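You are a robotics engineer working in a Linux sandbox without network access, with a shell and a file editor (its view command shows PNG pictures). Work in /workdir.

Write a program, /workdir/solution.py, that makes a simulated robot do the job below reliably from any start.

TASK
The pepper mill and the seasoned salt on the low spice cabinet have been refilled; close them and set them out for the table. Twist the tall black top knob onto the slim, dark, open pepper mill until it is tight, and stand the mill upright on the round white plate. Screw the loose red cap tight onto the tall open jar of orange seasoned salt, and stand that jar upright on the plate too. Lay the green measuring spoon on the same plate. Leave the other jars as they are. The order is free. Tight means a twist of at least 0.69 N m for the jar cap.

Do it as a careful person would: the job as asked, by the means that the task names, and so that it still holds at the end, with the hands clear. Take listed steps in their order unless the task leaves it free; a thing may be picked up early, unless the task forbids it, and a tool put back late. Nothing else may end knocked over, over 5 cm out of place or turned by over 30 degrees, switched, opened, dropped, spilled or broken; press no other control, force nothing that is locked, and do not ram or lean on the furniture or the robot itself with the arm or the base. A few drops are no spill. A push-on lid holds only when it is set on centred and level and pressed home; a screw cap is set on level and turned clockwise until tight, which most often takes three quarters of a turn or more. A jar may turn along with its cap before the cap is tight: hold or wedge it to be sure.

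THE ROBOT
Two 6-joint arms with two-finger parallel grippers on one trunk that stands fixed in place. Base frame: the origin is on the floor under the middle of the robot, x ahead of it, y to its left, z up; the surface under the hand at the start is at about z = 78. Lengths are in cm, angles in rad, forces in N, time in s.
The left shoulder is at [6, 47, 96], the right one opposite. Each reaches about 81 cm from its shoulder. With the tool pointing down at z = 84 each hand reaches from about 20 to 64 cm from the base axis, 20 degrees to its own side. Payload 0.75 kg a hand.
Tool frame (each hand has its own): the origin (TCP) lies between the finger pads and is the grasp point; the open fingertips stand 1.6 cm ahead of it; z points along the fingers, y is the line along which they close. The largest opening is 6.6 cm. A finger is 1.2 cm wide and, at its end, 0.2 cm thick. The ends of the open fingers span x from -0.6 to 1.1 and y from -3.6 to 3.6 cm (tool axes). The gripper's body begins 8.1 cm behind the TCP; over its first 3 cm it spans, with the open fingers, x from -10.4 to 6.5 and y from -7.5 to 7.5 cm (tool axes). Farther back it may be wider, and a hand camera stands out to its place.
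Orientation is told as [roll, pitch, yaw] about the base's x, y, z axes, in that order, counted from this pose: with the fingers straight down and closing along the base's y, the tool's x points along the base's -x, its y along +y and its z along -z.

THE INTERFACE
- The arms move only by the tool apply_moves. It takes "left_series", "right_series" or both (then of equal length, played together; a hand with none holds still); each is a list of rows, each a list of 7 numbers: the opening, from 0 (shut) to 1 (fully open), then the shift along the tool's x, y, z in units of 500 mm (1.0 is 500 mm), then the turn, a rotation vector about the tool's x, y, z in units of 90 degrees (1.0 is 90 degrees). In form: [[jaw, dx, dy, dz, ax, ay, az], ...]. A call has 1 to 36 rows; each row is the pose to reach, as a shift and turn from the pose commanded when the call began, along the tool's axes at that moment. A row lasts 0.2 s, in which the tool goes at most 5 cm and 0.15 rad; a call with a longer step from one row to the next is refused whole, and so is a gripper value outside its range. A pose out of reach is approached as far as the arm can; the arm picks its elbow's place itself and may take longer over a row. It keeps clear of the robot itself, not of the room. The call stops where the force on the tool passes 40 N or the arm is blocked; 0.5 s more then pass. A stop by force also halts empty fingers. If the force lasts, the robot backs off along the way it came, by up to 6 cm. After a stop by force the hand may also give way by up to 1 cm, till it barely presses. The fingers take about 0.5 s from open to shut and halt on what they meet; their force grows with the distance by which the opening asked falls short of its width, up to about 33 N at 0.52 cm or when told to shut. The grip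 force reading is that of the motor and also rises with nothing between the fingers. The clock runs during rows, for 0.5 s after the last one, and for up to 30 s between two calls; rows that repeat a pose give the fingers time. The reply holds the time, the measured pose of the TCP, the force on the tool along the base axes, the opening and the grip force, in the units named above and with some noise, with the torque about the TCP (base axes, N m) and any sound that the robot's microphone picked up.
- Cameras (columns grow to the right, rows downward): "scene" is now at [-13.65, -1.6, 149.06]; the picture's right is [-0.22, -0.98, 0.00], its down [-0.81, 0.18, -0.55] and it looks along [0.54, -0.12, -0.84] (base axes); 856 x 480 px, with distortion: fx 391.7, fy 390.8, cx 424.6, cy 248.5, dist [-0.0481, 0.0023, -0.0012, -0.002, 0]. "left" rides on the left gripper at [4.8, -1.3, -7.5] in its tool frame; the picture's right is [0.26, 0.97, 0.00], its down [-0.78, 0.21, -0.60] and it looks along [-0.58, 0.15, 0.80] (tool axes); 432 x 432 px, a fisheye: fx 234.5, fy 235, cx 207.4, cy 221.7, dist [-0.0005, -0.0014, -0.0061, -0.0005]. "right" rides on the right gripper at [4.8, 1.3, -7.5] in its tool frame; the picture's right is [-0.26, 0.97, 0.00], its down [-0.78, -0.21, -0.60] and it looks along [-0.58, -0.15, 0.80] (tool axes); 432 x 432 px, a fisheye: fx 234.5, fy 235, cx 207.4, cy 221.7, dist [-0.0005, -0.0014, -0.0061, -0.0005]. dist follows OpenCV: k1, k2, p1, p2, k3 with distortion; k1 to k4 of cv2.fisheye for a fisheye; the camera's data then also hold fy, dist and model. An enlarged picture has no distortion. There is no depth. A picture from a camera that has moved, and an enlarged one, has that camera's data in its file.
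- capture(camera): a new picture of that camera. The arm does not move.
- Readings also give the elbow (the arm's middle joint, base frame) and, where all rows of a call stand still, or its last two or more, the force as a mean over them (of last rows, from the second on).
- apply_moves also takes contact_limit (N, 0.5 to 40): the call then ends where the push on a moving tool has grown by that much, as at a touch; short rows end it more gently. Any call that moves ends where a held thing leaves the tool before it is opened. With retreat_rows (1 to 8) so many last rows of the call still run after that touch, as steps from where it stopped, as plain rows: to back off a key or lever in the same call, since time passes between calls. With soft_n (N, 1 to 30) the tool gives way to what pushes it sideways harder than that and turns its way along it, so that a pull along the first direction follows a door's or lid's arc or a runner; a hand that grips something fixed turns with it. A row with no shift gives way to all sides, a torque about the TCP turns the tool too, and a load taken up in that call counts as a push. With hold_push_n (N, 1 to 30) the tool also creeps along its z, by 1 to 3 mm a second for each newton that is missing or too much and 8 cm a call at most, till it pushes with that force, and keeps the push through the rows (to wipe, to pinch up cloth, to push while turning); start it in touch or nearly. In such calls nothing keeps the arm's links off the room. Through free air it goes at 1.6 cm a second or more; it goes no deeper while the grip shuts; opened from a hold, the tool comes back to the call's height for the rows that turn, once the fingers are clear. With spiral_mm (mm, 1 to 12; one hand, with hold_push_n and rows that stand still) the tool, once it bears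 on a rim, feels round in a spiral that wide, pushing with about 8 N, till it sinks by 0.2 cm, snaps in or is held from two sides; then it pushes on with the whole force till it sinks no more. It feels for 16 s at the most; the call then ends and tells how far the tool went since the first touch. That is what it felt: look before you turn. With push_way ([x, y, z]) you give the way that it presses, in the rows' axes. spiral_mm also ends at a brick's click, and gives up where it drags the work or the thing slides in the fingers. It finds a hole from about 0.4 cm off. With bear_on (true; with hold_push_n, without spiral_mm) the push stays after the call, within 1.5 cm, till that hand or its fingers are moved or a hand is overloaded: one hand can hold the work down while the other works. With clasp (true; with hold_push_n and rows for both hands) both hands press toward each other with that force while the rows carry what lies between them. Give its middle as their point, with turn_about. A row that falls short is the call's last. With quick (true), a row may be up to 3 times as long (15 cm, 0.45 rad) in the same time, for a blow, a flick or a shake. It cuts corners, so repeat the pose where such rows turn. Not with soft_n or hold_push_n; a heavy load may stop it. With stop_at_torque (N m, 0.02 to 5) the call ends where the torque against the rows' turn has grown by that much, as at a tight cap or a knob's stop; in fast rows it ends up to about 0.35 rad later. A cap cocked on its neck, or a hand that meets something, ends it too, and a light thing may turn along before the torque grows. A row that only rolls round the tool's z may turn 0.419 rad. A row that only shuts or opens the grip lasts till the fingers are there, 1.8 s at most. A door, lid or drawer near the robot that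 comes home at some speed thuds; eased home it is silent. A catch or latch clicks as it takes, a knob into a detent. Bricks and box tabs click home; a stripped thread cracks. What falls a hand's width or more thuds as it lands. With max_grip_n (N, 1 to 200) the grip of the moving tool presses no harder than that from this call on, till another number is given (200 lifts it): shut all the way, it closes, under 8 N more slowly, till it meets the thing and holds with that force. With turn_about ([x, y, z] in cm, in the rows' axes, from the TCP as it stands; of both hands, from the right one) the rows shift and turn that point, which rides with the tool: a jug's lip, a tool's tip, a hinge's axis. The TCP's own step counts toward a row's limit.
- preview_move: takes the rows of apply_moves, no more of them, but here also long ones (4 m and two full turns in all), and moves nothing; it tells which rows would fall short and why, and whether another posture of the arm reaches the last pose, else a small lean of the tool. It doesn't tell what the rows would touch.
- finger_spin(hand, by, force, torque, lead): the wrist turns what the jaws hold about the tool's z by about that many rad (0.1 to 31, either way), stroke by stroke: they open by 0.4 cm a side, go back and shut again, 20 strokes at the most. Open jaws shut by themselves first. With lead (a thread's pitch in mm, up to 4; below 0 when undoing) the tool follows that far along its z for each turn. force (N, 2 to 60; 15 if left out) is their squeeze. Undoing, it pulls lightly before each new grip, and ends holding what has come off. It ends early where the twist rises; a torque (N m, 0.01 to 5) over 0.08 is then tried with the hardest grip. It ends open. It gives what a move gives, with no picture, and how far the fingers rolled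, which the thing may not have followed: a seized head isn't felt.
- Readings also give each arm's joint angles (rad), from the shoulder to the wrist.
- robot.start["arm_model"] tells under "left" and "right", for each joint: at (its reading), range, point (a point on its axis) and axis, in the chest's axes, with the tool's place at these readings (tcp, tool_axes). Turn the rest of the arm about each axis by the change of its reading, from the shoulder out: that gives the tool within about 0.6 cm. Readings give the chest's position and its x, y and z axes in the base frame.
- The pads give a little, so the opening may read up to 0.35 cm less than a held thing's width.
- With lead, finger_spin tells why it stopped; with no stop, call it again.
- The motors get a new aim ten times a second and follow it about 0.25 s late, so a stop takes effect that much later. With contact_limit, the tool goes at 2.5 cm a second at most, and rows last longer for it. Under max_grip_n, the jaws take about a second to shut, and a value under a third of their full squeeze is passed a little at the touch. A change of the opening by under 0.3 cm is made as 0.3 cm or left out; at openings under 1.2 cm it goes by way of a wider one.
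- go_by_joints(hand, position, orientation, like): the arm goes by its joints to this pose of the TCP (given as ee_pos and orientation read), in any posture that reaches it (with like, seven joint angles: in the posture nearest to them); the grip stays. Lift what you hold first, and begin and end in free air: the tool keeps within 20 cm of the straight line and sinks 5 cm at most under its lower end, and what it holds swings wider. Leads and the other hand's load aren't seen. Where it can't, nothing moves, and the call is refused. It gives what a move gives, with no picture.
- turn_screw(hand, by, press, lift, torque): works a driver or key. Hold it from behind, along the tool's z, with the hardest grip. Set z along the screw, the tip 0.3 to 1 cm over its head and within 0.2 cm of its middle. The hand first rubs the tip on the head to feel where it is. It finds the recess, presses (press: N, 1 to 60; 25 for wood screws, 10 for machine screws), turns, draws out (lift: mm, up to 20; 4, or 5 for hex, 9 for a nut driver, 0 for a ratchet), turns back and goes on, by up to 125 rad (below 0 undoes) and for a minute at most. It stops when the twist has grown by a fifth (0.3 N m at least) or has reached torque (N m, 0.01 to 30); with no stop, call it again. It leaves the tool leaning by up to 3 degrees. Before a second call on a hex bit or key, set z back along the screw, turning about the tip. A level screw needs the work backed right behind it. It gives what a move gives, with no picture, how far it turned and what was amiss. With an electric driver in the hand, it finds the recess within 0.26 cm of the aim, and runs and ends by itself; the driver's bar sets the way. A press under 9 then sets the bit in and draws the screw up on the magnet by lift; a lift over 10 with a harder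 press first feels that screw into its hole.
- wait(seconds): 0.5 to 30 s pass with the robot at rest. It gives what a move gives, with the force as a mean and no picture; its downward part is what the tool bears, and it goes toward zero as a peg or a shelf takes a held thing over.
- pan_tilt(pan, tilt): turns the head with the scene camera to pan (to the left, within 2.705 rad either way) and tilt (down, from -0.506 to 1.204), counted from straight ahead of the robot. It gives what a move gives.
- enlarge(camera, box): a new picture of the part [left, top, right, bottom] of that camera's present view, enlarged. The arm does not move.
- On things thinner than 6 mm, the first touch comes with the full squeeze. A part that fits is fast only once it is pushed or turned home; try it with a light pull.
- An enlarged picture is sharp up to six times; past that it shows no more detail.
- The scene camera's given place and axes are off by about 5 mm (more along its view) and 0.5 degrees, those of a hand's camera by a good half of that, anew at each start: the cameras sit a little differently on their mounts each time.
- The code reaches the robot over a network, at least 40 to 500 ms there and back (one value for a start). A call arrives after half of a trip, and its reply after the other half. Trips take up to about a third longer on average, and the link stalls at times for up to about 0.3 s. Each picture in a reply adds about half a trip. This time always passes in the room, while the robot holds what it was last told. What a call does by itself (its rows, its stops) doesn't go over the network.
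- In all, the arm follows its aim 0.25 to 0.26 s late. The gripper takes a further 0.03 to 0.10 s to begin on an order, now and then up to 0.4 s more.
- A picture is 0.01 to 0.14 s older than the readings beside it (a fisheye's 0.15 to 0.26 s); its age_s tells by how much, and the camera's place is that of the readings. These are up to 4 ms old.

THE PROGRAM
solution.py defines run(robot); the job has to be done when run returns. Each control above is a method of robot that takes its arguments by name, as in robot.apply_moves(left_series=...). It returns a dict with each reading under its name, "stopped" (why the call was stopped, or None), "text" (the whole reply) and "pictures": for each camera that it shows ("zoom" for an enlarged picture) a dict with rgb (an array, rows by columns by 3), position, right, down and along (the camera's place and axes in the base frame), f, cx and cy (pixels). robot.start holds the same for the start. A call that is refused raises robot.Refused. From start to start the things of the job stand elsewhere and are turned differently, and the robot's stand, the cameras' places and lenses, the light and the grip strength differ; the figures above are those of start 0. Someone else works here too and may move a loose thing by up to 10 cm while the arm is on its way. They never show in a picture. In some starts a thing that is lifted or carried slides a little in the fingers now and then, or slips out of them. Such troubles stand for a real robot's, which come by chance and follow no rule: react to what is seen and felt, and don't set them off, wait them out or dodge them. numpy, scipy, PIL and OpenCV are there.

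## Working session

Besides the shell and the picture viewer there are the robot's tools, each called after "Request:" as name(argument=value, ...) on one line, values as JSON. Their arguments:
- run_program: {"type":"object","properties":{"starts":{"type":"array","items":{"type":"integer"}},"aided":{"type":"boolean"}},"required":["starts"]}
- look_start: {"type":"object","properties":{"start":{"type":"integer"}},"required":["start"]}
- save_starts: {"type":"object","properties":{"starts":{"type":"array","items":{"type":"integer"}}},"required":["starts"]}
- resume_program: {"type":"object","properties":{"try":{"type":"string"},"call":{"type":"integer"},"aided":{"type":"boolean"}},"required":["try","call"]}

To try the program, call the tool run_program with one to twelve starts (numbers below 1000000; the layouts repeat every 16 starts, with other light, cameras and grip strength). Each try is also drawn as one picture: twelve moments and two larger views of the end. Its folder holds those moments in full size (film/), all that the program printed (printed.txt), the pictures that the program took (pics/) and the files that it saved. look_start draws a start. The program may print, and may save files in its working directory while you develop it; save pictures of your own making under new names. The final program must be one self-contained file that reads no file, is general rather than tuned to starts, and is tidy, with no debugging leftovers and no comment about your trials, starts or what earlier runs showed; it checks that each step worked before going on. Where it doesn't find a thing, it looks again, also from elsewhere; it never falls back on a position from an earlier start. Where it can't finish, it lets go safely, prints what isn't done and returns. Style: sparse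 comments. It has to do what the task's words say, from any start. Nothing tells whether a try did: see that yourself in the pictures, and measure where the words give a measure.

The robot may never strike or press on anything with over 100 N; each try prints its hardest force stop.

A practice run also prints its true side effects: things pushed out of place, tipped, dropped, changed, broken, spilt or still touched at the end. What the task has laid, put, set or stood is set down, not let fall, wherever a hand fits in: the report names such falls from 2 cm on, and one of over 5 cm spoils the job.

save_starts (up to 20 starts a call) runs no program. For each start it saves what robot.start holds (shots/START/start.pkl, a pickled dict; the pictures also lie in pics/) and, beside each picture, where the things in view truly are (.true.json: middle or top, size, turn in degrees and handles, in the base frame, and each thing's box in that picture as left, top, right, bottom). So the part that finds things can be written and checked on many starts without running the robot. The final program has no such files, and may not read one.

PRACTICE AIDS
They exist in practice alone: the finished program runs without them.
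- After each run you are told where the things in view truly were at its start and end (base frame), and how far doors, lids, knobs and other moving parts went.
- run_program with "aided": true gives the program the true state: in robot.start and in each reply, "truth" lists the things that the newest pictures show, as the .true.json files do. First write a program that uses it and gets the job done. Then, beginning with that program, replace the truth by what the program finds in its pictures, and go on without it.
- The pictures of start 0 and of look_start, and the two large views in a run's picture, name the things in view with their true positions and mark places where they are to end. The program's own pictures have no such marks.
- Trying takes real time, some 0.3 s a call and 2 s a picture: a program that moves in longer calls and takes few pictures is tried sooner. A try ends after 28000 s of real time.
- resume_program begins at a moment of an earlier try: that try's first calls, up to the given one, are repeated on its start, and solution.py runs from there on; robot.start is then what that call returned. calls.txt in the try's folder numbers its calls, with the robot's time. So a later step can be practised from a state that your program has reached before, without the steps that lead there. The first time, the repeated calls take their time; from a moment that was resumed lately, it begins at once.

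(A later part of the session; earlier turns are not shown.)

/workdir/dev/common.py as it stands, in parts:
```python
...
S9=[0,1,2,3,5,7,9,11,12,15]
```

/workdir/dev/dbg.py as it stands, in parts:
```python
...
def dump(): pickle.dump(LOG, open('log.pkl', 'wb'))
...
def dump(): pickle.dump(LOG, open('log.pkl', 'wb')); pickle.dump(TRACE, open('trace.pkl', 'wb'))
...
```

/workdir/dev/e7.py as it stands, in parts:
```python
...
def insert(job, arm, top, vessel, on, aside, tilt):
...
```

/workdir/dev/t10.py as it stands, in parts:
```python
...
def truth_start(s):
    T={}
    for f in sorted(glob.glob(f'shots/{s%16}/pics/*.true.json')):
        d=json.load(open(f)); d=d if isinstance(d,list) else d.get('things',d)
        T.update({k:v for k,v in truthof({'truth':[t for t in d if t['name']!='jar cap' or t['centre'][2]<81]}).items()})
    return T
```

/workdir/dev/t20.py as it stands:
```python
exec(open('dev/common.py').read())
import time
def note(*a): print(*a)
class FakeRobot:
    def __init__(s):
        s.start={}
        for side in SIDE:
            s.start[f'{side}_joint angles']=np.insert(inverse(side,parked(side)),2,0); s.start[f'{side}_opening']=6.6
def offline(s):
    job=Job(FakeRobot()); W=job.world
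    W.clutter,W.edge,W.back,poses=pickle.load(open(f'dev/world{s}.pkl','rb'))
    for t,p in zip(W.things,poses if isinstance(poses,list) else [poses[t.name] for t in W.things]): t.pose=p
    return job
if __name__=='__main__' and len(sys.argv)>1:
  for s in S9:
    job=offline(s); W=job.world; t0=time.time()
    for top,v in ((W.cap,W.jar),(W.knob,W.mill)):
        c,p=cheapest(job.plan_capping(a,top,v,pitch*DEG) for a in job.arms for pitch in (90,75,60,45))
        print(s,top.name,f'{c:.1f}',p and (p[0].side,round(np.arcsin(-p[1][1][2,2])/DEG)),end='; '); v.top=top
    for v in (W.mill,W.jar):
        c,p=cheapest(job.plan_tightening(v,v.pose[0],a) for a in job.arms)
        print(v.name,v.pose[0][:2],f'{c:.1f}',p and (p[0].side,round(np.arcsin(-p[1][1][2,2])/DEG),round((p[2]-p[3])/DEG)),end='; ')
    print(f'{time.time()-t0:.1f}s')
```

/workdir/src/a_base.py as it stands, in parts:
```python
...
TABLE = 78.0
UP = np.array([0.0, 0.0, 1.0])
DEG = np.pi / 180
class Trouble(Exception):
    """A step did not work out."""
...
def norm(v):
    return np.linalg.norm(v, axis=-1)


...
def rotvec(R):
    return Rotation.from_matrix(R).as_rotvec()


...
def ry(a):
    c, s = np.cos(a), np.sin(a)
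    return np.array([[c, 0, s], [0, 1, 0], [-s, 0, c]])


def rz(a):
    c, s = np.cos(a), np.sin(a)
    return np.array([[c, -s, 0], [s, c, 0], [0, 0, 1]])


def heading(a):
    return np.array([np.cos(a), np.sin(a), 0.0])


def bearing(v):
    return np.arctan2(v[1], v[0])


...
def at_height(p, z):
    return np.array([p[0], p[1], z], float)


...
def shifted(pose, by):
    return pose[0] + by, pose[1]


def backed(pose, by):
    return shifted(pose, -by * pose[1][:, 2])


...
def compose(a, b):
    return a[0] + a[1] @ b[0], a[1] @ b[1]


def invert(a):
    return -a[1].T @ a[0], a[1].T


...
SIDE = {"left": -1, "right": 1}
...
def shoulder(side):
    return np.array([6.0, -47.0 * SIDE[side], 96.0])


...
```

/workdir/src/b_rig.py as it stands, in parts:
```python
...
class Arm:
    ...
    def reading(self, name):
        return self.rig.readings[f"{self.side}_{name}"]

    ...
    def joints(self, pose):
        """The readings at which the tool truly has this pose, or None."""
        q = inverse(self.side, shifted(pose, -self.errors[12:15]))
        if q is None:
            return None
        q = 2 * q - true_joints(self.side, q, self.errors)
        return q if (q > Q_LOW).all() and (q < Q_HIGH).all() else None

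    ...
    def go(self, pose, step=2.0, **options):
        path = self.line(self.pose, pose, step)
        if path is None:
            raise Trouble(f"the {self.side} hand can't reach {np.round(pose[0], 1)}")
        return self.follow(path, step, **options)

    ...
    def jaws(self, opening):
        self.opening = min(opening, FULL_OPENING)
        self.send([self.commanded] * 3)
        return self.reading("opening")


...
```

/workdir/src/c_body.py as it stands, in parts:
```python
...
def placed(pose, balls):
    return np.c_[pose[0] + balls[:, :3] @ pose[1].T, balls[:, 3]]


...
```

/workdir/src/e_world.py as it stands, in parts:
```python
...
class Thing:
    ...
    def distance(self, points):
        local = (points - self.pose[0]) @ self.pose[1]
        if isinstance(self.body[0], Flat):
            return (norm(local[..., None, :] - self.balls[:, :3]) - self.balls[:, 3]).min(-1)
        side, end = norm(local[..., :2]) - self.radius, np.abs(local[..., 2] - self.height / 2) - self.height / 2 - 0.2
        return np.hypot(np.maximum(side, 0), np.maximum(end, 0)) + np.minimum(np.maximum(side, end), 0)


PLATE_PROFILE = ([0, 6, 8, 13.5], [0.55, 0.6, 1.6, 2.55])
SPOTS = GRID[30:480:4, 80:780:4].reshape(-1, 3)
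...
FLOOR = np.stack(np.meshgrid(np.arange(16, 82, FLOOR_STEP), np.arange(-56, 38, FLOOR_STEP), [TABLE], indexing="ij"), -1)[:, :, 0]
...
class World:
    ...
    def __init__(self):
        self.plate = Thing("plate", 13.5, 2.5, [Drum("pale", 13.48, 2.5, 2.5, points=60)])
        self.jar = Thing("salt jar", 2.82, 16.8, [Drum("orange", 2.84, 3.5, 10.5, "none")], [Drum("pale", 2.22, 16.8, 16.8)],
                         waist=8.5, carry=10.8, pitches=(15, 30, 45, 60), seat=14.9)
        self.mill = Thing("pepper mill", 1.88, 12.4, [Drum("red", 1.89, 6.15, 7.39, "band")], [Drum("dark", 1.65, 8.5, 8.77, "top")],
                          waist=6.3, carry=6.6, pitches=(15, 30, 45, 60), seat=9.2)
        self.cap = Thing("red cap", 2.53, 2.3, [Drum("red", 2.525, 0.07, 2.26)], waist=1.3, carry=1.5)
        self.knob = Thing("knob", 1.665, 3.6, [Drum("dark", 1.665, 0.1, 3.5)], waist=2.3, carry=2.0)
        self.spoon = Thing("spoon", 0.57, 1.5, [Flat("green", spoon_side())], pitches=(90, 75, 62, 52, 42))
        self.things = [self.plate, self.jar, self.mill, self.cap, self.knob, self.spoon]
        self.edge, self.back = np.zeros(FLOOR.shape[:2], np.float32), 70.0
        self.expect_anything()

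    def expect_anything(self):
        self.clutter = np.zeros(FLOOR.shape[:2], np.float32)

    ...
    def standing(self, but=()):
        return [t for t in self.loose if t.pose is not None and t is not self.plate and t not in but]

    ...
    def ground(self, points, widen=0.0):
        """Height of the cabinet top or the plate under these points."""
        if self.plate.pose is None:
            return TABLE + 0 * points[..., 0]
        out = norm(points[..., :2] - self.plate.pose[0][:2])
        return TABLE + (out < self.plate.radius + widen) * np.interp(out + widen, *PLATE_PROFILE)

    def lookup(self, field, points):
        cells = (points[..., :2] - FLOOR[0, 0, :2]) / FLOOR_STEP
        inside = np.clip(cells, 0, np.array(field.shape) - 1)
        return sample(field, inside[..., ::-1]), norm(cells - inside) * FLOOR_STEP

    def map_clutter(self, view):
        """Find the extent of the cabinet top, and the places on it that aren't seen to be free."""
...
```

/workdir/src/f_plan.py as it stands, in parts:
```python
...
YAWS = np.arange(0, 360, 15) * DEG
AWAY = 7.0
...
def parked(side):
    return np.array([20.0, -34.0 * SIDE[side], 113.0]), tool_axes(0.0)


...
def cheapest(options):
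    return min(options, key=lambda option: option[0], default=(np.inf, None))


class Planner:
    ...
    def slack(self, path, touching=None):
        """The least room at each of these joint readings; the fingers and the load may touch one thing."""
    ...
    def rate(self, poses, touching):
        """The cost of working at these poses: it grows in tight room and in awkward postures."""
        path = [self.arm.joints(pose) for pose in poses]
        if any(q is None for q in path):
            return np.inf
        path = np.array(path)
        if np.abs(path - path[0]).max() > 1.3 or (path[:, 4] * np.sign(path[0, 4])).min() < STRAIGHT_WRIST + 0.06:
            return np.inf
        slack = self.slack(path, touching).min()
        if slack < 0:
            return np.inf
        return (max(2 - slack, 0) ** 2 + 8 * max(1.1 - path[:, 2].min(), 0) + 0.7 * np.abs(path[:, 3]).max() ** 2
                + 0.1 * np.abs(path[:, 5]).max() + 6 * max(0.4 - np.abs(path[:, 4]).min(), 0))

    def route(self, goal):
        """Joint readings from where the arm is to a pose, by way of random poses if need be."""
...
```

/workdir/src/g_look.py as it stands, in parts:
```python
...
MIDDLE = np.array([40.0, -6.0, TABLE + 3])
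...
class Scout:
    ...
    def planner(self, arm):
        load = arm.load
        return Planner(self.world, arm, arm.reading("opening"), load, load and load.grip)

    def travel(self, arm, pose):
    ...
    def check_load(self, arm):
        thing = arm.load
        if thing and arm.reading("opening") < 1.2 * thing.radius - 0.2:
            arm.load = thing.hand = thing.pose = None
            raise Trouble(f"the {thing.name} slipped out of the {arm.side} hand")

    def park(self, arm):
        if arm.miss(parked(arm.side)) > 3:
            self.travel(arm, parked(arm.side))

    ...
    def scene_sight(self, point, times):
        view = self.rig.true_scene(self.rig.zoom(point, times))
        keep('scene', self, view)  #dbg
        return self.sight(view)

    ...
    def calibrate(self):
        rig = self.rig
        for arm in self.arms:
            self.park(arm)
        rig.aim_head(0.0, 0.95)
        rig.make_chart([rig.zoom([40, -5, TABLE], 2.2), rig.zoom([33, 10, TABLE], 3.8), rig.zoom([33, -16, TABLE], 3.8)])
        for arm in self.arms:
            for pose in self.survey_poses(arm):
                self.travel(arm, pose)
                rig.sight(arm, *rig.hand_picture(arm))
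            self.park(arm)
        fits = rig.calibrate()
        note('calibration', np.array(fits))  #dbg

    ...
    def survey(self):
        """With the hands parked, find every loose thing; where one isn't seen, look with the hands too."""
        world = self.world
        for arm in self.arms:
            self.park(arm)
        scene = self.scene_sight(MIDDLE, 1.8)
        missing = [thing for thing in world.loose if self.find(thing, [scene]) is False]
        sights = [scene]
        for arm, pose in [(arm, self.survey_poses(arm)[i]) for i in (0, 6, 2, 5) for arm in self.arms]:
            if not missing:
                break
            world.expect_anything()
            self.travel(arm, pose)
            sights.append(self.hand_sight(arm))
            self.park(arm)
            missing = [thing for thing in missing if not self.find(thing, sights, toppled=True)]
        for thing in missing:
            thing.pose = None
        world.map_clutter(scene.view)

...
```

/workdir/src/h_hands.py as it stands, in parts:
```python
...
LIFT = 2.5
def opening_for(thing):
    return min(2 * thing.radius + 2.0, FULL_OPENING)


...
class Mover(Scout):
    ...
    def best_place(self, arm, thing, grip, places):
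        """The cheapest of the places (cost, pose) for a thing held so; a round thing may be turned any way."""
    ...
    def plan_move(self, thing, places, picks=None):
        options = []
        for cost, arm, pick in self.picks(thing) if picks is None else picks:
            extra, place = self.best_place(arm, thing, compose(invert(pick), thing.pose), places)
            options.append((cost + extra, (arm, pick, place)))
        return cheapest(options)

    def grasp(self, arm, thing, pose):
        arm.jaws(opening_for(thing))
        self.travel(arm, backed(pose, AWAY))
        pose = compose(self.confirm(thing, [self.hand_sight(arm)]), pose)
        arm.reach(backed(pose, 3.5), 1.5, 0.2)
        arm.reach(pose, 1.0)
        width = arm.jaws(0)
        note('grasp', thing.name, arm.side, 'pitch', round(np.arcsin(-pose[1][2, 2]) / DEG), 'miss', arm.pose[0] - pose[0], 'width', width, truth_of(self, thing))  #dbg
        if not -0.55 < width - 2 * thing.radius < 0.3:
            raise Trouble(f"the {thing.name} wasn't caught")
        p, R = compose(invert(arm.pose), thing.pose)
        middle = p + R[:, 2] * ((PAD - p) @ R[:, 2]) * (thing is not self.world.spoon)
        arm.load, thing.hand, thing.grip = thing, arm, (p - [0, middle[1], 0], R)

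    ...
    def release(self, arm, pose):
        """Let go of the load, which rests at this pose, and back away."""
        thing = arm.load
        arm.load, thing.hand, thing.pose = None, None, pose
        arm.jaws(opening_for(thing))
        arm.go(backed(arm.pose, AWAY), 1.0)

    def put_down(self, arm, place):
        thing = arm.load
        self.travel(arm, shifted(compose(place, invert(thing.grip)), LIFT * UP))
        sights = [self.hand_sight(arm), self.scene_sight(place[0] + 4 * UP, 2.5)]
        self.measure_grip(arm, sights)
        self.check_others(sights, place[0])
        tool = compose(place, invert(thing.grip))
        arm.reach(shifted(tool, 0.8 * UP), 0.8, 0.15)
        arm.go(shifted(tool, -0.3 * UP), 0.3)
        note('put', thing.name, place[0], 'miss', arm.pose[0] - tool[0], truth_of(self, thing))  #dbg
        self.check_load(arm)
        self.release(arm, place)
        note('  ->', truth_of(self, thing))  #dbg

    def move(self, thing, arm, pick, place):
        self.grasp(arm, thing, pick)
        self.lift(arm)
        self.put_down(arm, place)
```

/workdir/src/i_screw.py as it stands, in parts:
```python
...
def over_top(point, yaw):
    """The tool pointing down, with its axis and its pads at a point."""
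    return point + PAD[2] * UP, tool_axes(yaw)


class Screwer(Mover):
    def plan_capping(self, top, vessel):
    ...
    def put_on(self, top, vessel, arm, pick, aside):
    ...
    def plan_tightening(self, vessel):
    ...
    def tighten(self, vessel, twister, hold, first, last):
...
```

View /workdir/dev/z.png

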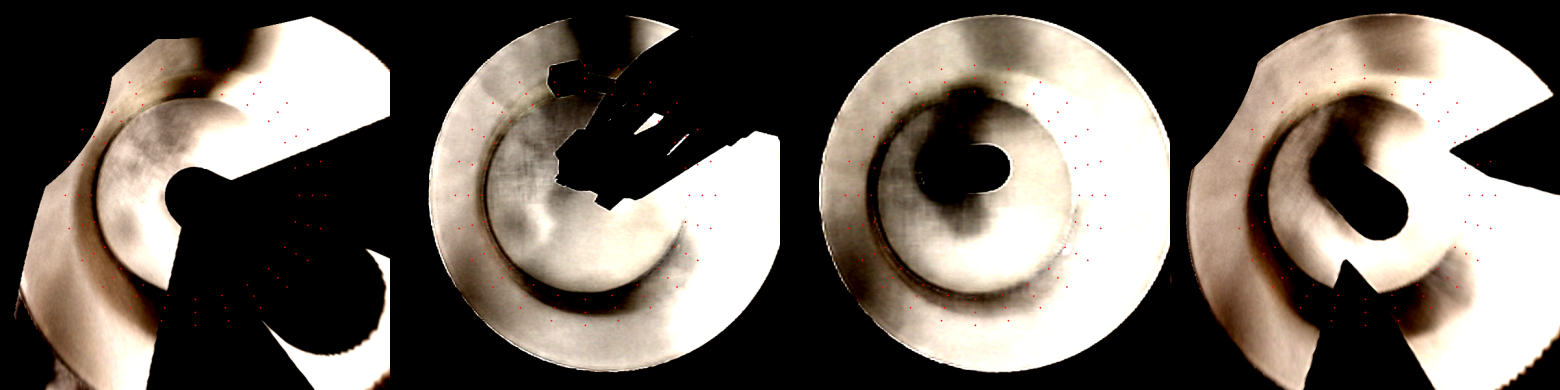

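```bash
cd /workdir && python3 - <<'E'
s=open('src/e_world.py').read()
s=s.replace("PLATE_PROFILE = ([0, 6, 8, 13.5], [0.55, 0.6, 1.6, 2.55])","WELL = 7.5\nPLATE_PROFILE = ([0, WELL, 9.3, 13.5], [0.57, 0.57, 1.8, 2.55])")
s=s.replace('''        self.edge, self.back = np.zeros''','''        self.pairs = [(self.jar, self.cap), (self.mill, self.knob)]
        self.mishaps = []
        self.edge, self.back = np.zeros''')
s=s.replace('''    def lookup(self''','''    def on_plate(self, thing):
        if thing.pose is None or self.plate.pose is None or thing.hand:
            return False
        out = norm(placed(thing.pose, thing.balls)[:, :2] - self.plate.pose[0][:2]).max()
        return out < 11 if thing is self.spoon else thing.upright and out < WELL - thing.radius + 1.0

    def places(self, thing, on_plate):
        """Free places for a thing as (cost, pose): in the plate's well, or on the cabinet top."""
        spoon = thing is self.spoon
        if on_plate:
            radii = (1.5, 3, 5) if spoon else (WELL - thing.radius - 0.5, WELL - thing.radius - 2)
            spots = [(0.5 * abs(r - radii[0]), self.plate.pose[0] + r * heading(a)) for r in radii for a in YAWS[::3 if spoon else 2]]
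        else:
            spots = [(0.05 * abs(p[0] - 32), p) for p in FLOOR[16:66:8, ::8].reshape(-1, 3)]
        found = []
        for cost, spot in spots:
            yaws = [0.0]
            if spoon:
                outs = [bearing(spot - shoulder(side)) for side in SIDE]
                yaws = [out + turn + flip for out in outs for turn in ((0, -0.35, 0.35) if on_plate else (0,)) for flip in (0, np.pi)]
            for yaw in yaws:
                ends = self.ground(spot + np.outer([-5.5, 4.6], heading(yaw)) * spoon, 1.0 * spoon)
                pose = at_height(spot, ends.mean()), rz(yaw) @ ry((ends[0] - ends[1]) / 10)
                balls = placed(pose, thing.balls) if spoon else np.array([[*pose[0] + UP, thing.radius]])
                gap = min([(other.distance(balls[:, :3]) - balls[:, 3]).min() for other in self.standing([thing])] + [9])
                if not on_plate:
                    free = np.minimum(self.lookup(self.edge, balls)[0], self.lookup(self.clutter, balls)[0] - 1) - balls[:, 3]
                    if free.min() < 2 or (self.ground(balls, thing.radius + 1.2) > TABLE).any():
                        continue
                if gap > (0.5 if on_plate else 2.5):
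                    found.append((cost + 2 / (gap + 0.5), pose))
        return found

    def lookup(self''')
open('src/e_world.py','w').write(s)
s=open('src/f_plan.py').read()
s=s.replace('''        return (max(2 - slack, 0) ** 2''','''        mishaps = sum(norm(p - poses[0][0]) + 8 * norm(rotvec(R.T @ poses[0][1])) < 3 for p, R in self.world.mishaps)
        return (2 * mishaps + max(2 - slack, 0) ** 2''')
open('src/f_plan.py','w').write(s)
s=open('src/h_hands.py').read()
s=s.replace('''        arm.jaws(opening_for(thing))
        self.travel(arm, backed(pose, AWAY))
''','''        self.world.mishaps.append(pose)
        arm.jaws(opening_for(thing))
        self.travel(arm, backed(pose, AWAY))
''').replace('''        p, R = compose(invert(arm.pose), thing.pose)
''','''        self.world.mishaps.pop()
        p, R = compose(invert(arm.pose), thing.pose)
''').replace('''        thing = arm.load
        self.travel(arm, shifted(compose(place, invert(thing.grip)), LIFT * UP))
''','''        thing = arm.load
        tool = compose(place, invert(thing.grip))
        self.world.mishaps.append(tool)
        self.travel(arm, shifted(tool, LIFT * UP))
''').replace('''        self.release(arm, place)
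''','''        self.world.mishaps.pop()
        self.release(arm, place)
''')
open('src/h_hands.py','w').write(s)
E
cat > src/z_job.py <<'E'


# ------------------------------------------------------------------ the job

EASY = 8.0
BLOCKED = 14.0


class Job(Screwer):

    def undone(self):
        """What is left to do, as (step, thing), in the order preferred."""
        world = self.world
        steps = [("lay", world.spoon)] * (not world.on_plate(world.spoon))
        steps += [("close", vessel) for vessel, _ in world.pairs if not vessel.top]
        for vessel, _ in world.pairs[::-1]:
            steps += [("tighten", vessel)] * (not vessel.tight) + [("stand", vessel)] * (not (vessel.tight and world.on_plate(vessel)))
        return steps

    def plan(self, step, thing):
        """The cost of a step as things stand, and a function that does it."""
        world, top = self.world, dict(self.world.pairs).get(thing)
        cost = np.inf
        if thing.pose is None:
            pass
        elif step == "close" and thing.upright and top.pose is not None and top.upright:
            cost, how = self.plan_capping(top, thing)
            return cost, lambda: self.put_on(top, thing, *how)
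        elif step == "tighten" and thing.upright and thing.top:
            cost, how = self.plan_tightening(thing)
            return cost, lambda: self.tighten(thing, *how)
        elif (step == "lay" or step == "stand" and thing.tight) and world.plate.pose is not None:
            cost, how = self.plan_move(thing, world.places(thing, on_plate=True))
        return cost, lambda: self.move(thing, *how)

    def outlook(self, ignoring=None):
        """The cost of all that is left, played through in thought without making way again."""
        real, self.world = self.world, copy.deepcopy(self.world)
        world, total = self.world, 0.0
        steps = [(step, thing) for step, thing in self.undone() if step in ("close", "tighten") or thing.tight or step == "lay"]
        if ignoring:
            gone = world.things[real.things.index(ignoring)]
            gone.pose = None
            steps = [(step, thing) for step, thing in steps if gone not in (thing, dict(world.pairs).get(thing))]
        waiting = []
        while steps:
            step, thing = steps.pop(0)
            cost = self.plan(step, thing)[0]
            if cost >= EASY:
                waiting.append((step, thing))
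                continue
            total += cost
            if step == "close":
                thing.top = dict(world.pairs)[thing]
            else:
                thing.pose = None
                steps, waiting = waiting + steps, []
        self.world = real
        return total + BLOCKED * len(waiting)

    def plan_making_way(self):
        """The move of one thing to another place on the cabinet that helps most."""
        world, options = self.world, []
        movable = [(self.outlook(ignoring=thing), thing) for thing in world.standing()]
        for least, thing in sorted(movable, key=lambda one: one[0]):
            home, picks = thing.pose, self.picks(thing)
            for place in sorted(world.places(thing, on_plate=False), key=lambda one: one[0]) if picks else ():
                if cheapest(options)[0] < least + 10:
                    break
                cost, how = self.plan_move(thing, [place], picks)
                if cost < EASY + 4:
                    thing.pose = how[2]
                    options.append((0.5 * cost + self.outlook() - 20 * (home[1][2, 2] < 0.9), (thing, *how)))
                    thing.pose = home
        return cheapest(options)

    def choose(self):
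        options = []
        for step, thing in self.undone():
            options.append(self.plan(step, thing))
            note('plan', step, thing.name, f'{options[-1][0]:.1f}')  #dbg
            if options[-1][0] < EASY:
                return options[-1][1]
        cost, how = self.plan_making_way()
        now = self.outlook()
        note('make way', how and (how[0].name, how[1].side, how[3][0]), f'{cost:.1f} from {now:.1f}')  #dbg
        if cost < now - 2 or how and cheapest(options)[0] == np.inf:
            return lambda: self.move(*how)
        if cheapest(options)[0] == np.inf:
            raise Trouble("no way to go on")
        return cheapest(options)[1]

    def empty_hands(self):
        """After a mishap: let go of what stands, set down what hangs, and back away."""
        world = self.world
        for arm in sorted(self.arms, key=lambda arm: -arm.pose[0][2]):
            thing = arm.load
            if thing is None:
                if self.planner(arm).slack([arm.q])[0] < 0:
                    arm.jaws(arm.reading("opening") + 2.0 * (arm.opening == 0))
                    arm.go(backed(arm.pose, AWAY), 1.0)
                continue
            pose = compose(arm.pose, thing.grip)
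            if pose[0][2] - world.ground(pose[0]) < 0.7:
                self.release(arm, pose)
                continue
            self.survey()
            ready = (thing.tight or thing is world.spoon) and world.plate.pose is not None
            places = world.places(thing, True) * ready + [(cost + EASY, pose) for cost, pose in world.places(thing, False)]
            cost, place = self.best_place(arm, thing, thing.grip, places)
            if cost == np.inf:
                raise Trouble(f"no place for the {thing.name}")
            self.put_down(arm, place)

    def work(self):
        self.calibrate()
        troubles = 0
        for _ in range(40):
            try:
                self.empty_hands()
                self.survey()
                if not self.undone() or troubles > 10:
                    break
                self.choose()()
            except Trouble as trouble:
                print(trouble)
                note('TROUBLE', self.rig.readings['t'], trouble)  #dbg
                troubles += 1
        for step, thing in self.undone():
            print(f"not done: {step} the {thing.name}")


def run(robot):
    Job(robot).work()
E
sed -i 's/    Job(robot).work()/    Job(robot).work()/' src/z_job.py
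cat > dev/wrap.py <<'E'
plain_run = run
def run(robot):
    try: plain_run(robot)
    finally: dump()
E
python3 - <<'E'
s=open('/workdir/src/g_look.py').read()
s=s.replace('''        for arm in self.arms:
            self.park(arm)
        scene = self.scene_sight(MIDDLE, 1.8)''','''        free = [arm for arm in self.arms if not arm.load]
        for arm in free:
            self.park(arm)
        scene = self.scene_sight(MIDDLE, 1.8)''').replace("for i in (0, 6, 2, 5) for arm in self.arms]","for i in (0, 6, 2, 5) for arm in free]")
s=s.replace("        world.map_clutter(scene.view)","        if len(free) == 2:\n            world.map_clutter(scene.view)")
s=s.replace("            world.expect_anything()\n            self.travel(arm, pose)","            self.travel(arm, pose)")
open('/workdir/src/g_look.py','w').write(s)
E
cat > dev/t30.py <<'E'
exec(open('dev/t20.py').read().split("if __name__")[0]); exec(open('dev/t10.py').read().split("exec(open('dev/common.py').read())")[1])
def world_for(s):
    T=truth_start(s); pl=np.array(T['plate']['centre'][:2])
    base=min(S9,key=lambda b: (b!=s)+norm(np.array(truth_start(b)['plate']['centre'][:2])-pl))
    job=offline(base); W=job.world
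    if base!=s:
        off=W.plate.pose[0]-[*pl,TABLE]
        for t,n in zip(W.things,('plate','salt','mill','cap','knob','spoon')):
            t.pose=(np.array([*T[n]['centre'][:2],TABLE])+off,rz(T[n]['yaw']*DEG*(n=='spoon')))
    return job
def setq(arm,q,o=None):
    arm.rig.readings[f'{arm.side}_joint angles']=np.insert(q,2,0)
    if o is not None: arm.rig.readings[f'{arm.side}_opening']=o
def fly(job,arm,pose,tag):
    t0=time.time(); r=job.planner(arm).route(pose)
    if r is None: print('  NO ROUTE',tag,end=' ')
    elif time.time()-t0>4: print(f'  (slow route {tag} {time.time()-t0:.0f}s {len(r)})',end=' ')
    setq(arm,arm.joints(pose))
def vgrasp(job,arm,thing,pose):
    setq(arm,arm.q,opening_for(thing)); fly(job,arm,backed(pose,AWAY),'to '+thing.name); setq(arm,arm.joints(pose),2*thing.radius)
    arm.load,thing.hand,thing.grip=thing,arm,compose(invert(pose),thing.pose)
def vrelease(job,arm,tool):
    thing=arm.load; thing.pose=compose(tool,thing.grip); arm.load=thing.hand=None
    setq(arm,arm.joints(backed(tool,AWAY)),opening_for(thing)); fly(job,arm,parked(arm.side),'park')
def vmove(self,thing,arm,pick,place):
    print(f'[{thing.name} {arm.side} p{np.arcsin(-pick[1][2,2])/DEG:.0f} -> {np.round(place[0][:2]-(self.world.plate.pose[0][:2] if place[0][2]>78.2 else 0))}{"P" if place[0][2]>78.2 else ""}]',end=' ')
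    vgrasp(self,arm,thing,pick); setq(arm,arm.joints(shifted(pick,LIFT*UP))); tool=compose(place,invert(thing.grip))
    fly(self,arm,shifted(tool,LIFT*UP),'carry'); vrelease(self,arm,tool)
def vput(self,top,vessel,arm,pick,aside):
    print(f'[close {vessel.name} {arm.side}]',end=' ')
    vgrasp(self,arm,top,pick); setq(arm,arm.joints(shifted(pick,LIFT*UP))); fly(self,arm,aside,'carry top'); vessel.top=top
    vrelease(self,arm,(vessel.pose[0]+(vessel.seat+top.waist+0.7)*UP,aside[1]))
def vtight(self,vessel,tw,hold,first,last):
    print(f'[tighten {vessel.name} {tw.side} {(first-last)/DEG:.0f}]',end=' ')
    vgrasp(self,tw.partner,vessel,hold); setq(tw,tw.q,opening_for(vessel.top))
    fly(self,tw,backed(over_top(vessel.pose[0]+(vessel.seat+vessel.top.waist)*UP,first),AWAY),'twister'); fly(self,tw,parked(tw.side),'twister park')
    vessel.tight=True; vrelease(self,tw.partner,hold)
Job.move=vmove; Job.put_on=vput; Job.tighten=vtight
def note(*a): pass
def play(job):
    t0=time.time()
    for k in range(14):
        if not job.undone(): break
        try: job.choose()()
        except Trouble as e: print('TROUBLE',e,[(a,b.name) for a,b in job.undone()]); break
    print(f'steps {k} {time.time()-t0:.0f}s',flush=True)
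if sys.argv[0].endswith('t30.py'):
  for s in map(int,sys.argv[1:]):
    print(s,end=': '); play(world_for(s))
E
export OMP_NUM_THREADS=1; (timeout 560 python3 dev/t30.py 0 1 2 3 4 5 6 7 > /tmp/a.txt 2>&1 &  timeout 560 python3 dev/t30.py 8 9 10 11 12 13 14 15 > /tmp/b.txt 2>&1; wait); cat /tmp/a.txt /tmp/b.txt
```

```text
0: [close salt jar left] [pepper mill right p30 -> [ 32. -12.]] [close pepper mill right] [tighten salt jar left 300] [salt jar left p15 -> [4. 2.]P] [tighten pepper mill right 300] [pepper mill left p15 -> [-5.  0.]P] [spoon right p75 -> [ 32. -16.]] [spoon right p90 -> [ 32. -20.]] [spoon right p90 -> [ 32. -20.]] [spoon right p90 -> [ 32. -20.]] [spoon right p90 -> [ 32. -20.]] [spoon right p90 -> [ 32. -20.]] [spoon right p90 -> [ 32. -16.]] steps 13 42s
1: [spoon right p62 -> [0. 1.]P] [salt jar left p15 -> [32.  4.]] [close salt jar left] [tighten salt jar left 60] [salt jar right p45 -> [ 4. -2.]P] [close pepper mill right] [tighten pepper mill right 300] [pepper mill left p15 -> [-3.  4.]P] steps 8 9s
2: [spoon right p52 -> [-1. -1.]P] [salt jar left p15 -> [40. 20.]] [close salt jar left] [close pepper mill left] [tighten pepper mill right 300] [pepper mill left p60 -> [-5. -0.]P] [tighten salt jar left 300] [pepper mill left p15 -> [ 32. -20.]] [pepper mill right p45 -> [-4.  3.]P] [salt jar left p45 -> [ 4. -2.]P] steps 10 29s
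3: [close salt jar left] [close pepper mill right] [tighten pepper mill right 300] [pepper mill left p60 -> [-3.  4.]P] [tighten salt jar left 300] [salt jar right p15 -> [-2. -4.]P] [salt jar right p15 -> [ 32. -16.]] [salt jar right p60 -> [ 0. -4.]P] [salt jar right p15 -> [ 32. -16.]] [salt jar right p60 -> [-0. -4.]P] [salt jar right p15 -> [ 32. -16.]] [salt jar right p60 -> [ 0. -4.]P] [salt jar right p15 -> [ 32. -16.]] [salt jar right p60 -> [ 0. -4.]P] steps 13 17s
4: [spoon right p75 -> [-2.  0.]P] [close salt jar left] [close pepper mill right] [tighten pepper mill right 300] [pepper mill right p60 -> [ 0. -5.]P] [tighten salt jar left 300] [pepper mill right p30 -> [ 32. -28.]] [pepper mill right p60 -> [ 0. -5.]P] [pepper mill right p30 -> [ 32. -28.]] [pepper mill right p60 -> [ 0. -5.]P] [pepper mill right p30 -> [ 32. -28.]] [pepper mill right p60 -> [ 0. -5.]P] [pepper mill right p30 -> [ 32. -28.]] [pepper mill right p60 -> [ 0. -5.]P] steps 13 46s
5: [close salt jar left] [close pepper mill right] [tighten pepper mill right 300] [pepper mill left p60 -> [-4.  3.]P] [spoon right p42 -> [ 0. -5.]P] [salt jar left p15 -> [ 32. -24.]] [tighten salt jar right 90] [pepper mill left p15 -> [32. -8.]] [pepper mill left p15 -> [-4.  3.]P] [pepper mill left p15 -> [32. -8.]] [pepper mill left p15 -> [-4.  3.]P] [pepper mill left p15 -> [32. -8.]] [pepper mill left p15 -> [-4.  3.]P] [pepper mill left p15 -> [32. -8.]] steps 13 55s
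6: [salt jar left p60 -> [32. 24.]] [close salt jar left] [close pepper mill right] [tighten pepper mill right 270] [pepper mill left p60 -> [-5.  0.]P] [tighten salt jar left 300] [salt jar left p60 -> [2. 4.]P] [salt jar left p60 -> [32. -8.]] [salt jar left p60 -> [2. 4.]P] [salt jar left p60 -> [32. -8.]] [salt jar left p60 -> [2. 4.]P] [salt jar left p60 -> [32. -8.]] [salt jar left p60 -> [2. 4.]P] [salt jar left p60 -> [32. -8.]] steps 13 24s
7: [close salt jar left] [close pepper mill right] [tighten salt jar left 60] [salt jar left p15 -> [-4.  2.]P] [tighten pepper mill right 300] [pepper mill right p45 -> [ 0. -5.]P] [salt jar left p15 -> [ 32. -12.]] [salt jar left p15 -> [-2.  4.]P] [salt jar left p15 -> [ 32. -12.]] [salt jar left p15 -> [-2.  4.]P] [salt jar left p15 -> [ 32. -12.]] [salt jar left p15 -> [-2.  4.]P] [salt jar left p15 -> [ 32. -12.]] [salt jar left p15 -> [-2.  4.]P] steps 13 14s
8: [spoon right p62 -> [-1. -1.]P]   NO ROUTE carry [close salt jar left] [close pepper mill right] [tighten pepper mill right 300] [pepper mill right p60 -> [ 3. -4.]P] [tighten salt jar left 300] [salt jar right p15 -> [32.  0.]] [salt jar left p15 -> [32. -0.]] [salt jar left p15 -> [32.  0.]] [salt jar left p15 -> [32. -0.]] [salt jar left p15 -> [32. -0.]] [salt jar left p15 -> [32.  0.]] [salt jar left p15 -> [32. -0.]] [salt jar left p15 -> [32. -0.]] steps 13 77s
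9: [spoon right p62 -> [0. 2.]P]   NO ROUTE carry [close pepper mill right] [salt jar left p15 -> [32.  4.]] [close salt jar left] [tighten salt jar left 60] [salt jar right p45 -> [ 4. -2.]P] [tighten pepper mill right 300] [pepper mill left p15 -> [-3.  4.]P] steps 8 12s
10: [spoon right p62 -> [-2.  0.]P] [close salt jar left] [close pepper mill right] [tighten pepper mill right 300] [pepper mill right p60 -> [ 3. -4.]P] [tighten salt jar left 300] [pepper mill left p15 -> [ 32. -24.]] [pepper mill right p60 -> [ 3. -4.]P] [pepper mill left p15 -> [ 32. -24.]] [pepper mill right p60 -> [ 3. -4.]P] [pepper mill left p15 -> [ 32. -24.]] [pepper mill right p60 -> [ 3. -4.]P] [pepper mill left p15 -> [ 32. -24.]] [pepper mill right p60 -> [ 3. -4.]P] steps 13 41s
11: [spoon right p62 -> [-2.  0.]P] [close salt jar left] [close pepper mill right] [tighten salt jar left 300] [salt jar right p45 -> [ 4. -2.]P] [pepper mill right p60 -> [ 32. -20.]] [tighten pepper mill right 180] [pepper mill left p15 -> [-3.  4.]P] steps 8 5s
12: [spoon right p75 -> [-2.  0.]P] [close salt jar left] [close pepper mill right] [tighten pepper mill right 300] [pepper mill right p60 -> [ 0. -5.]P] [tighten salt jar left 300] [pepper mill right p45 -> [ 32. -28.]] [pepper mill right p60 -> [ 0. -5.]P] [pepper mill right p45 -> [ 32. -28.]] [pepper mill right p60 -> [ 0. -5.]P] [pepper mill right p45 -> [ 32. -28.]] [pepper mill right p60 -> [ 0. -5.]P] [pepper mill right p45 -> [ 32. -28.]] [pepper mill right p60 -> [-0. -5.]P] steps 13 43s
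13: [close salt jar left] [close pepper mill right] [tighten pepper mill right 300] [pepper mill left p60 -> [-3.  4.]P] [tighten salt jar left 300] [salt jar right p15 -> [ 0. -4.]P] [spoon right p90 -> [ 32. -20.]] [spoon right p90 -> [ 32. -20.]] [spoon right p90 -> [ 32. -20.]] [spoon right p90 -> [ 32. -20.]] [spoon right p90 -> [ 32. -20.]] [spoon right p90 -> [ 32. -20.]] [spoon right p90 -> [ 32. -20.]] [spoon right p90 -> [ 32. -20.]] steps 13 48s
14: [spoon right p62 -> [-2.  0.]P] [close salt jar left] [close pepper mill right] [tighten pepper mill right 300] [pepper mill right p60 -> [ 3. -4.]P] [tighten salt jar left 300] [pepper mill left p15 -> [ 32. -24.]] [pepper mill right p60 -> [ 3. -4.]P] [pepper mill left p15 -> [ 32. -24.]] [pepper mill right p60 -> [ 3. -4.]P] [pepper mill left p15 -> [ 32. -24.]] [pepper mill right p60 -> [ 3. -4.]P] [pepper mill left p15 -> [ 32. -24.]] [pepper mill right p60 -> [ 3. -4.]P] steps 13 44s
15: [spoon right p42 -> [-2. -2.]P] [close salt jar left] [tighten salt jar left 300] [spoon right p49 -> [ 32. -20.]] [spoon right p42 -> [-2. -2.]P] [spoon right p49 -> [ 32. -20.]] [spoon right p42 -> [-2. -2.]P] [spoon right p49 -> [ 32. -20.]] [spoon right p42 -> [-2. -2.]P] [spoon right p49 -> [ 32. -20.]] [spoon right p42 -> [-2. -2.]P] [spoon right p49 -> [ 32. -20.]] [spoon right p42 -> [-2. -2.]P] [spoon right p49 -> [ 32. -20.]] steps 13 96s
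```

```bash
cd /workdir; ls; ls src dev; wc -l src/*; cat build.sh
```

```text
__pycache__
build.sh
dev
pics
runs
shots
solution.py
src
start0
dev:
cal.pkl
cal13.py
cam.py
common.py
dbg.py
e1.py
e2.py
e3.py
e4.py
e5.py
e6.py
e7.py
e8.py
kin.py
lib0.py
m0.png
m1.png
obs_003_start0.pkl
obs_003_start5.pkl
ref.png
t1.py
t10.py
t11.py
t12.py
t13.py
t14.py
t15.py
t16.py
t2.py
t20.py
t21.py
t22.py
t23.py
t24.py
t25.py
t26.py
t27.py
t3.py
t30.py
t4.py
t5.py
t6.py
t7.py
t8.py
t9.py
util.py
world0.pkl
world1.pkl
world11.pkl
world12.pkl
world15.pkl
world2.pkl
world3.pkl
world5.pkl
world7.pkl
world9.pkl
wrap.py
z.png

src:
a_base.py
b_rig.py
c_body.py
d_see.py
e_world.py
f_plan.py
g_look.py
h_hands.py
i_screw.py
z_job.py
  279 src/a_base.py
  255 src/b_rig.py
   33 src/c_body.py
  234 src/d_see.py
  163 src/e_world.py
  112 src/f_plan.py
  174 src/g_look.py
  115 src/h_hands.py
  128 src/i_screw.py
  134 src/z_job.py
 1627 total
#!/bin/bash
# build.sh [experiment file | final]
cd /workdir
if [ "$1" = final ]; then cat src/[a-z]_*.py | grep -v '#dbg' > solution.py
elif [ -n "$1" ]; then cat src/[a-y]_*.py dev/dbg.py $1 > solution.py
else cat src/[a-z]_*.py dev/dbg.py dev/wrap.py > solution.py; fi
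python3 -m py_compile solution.py
```

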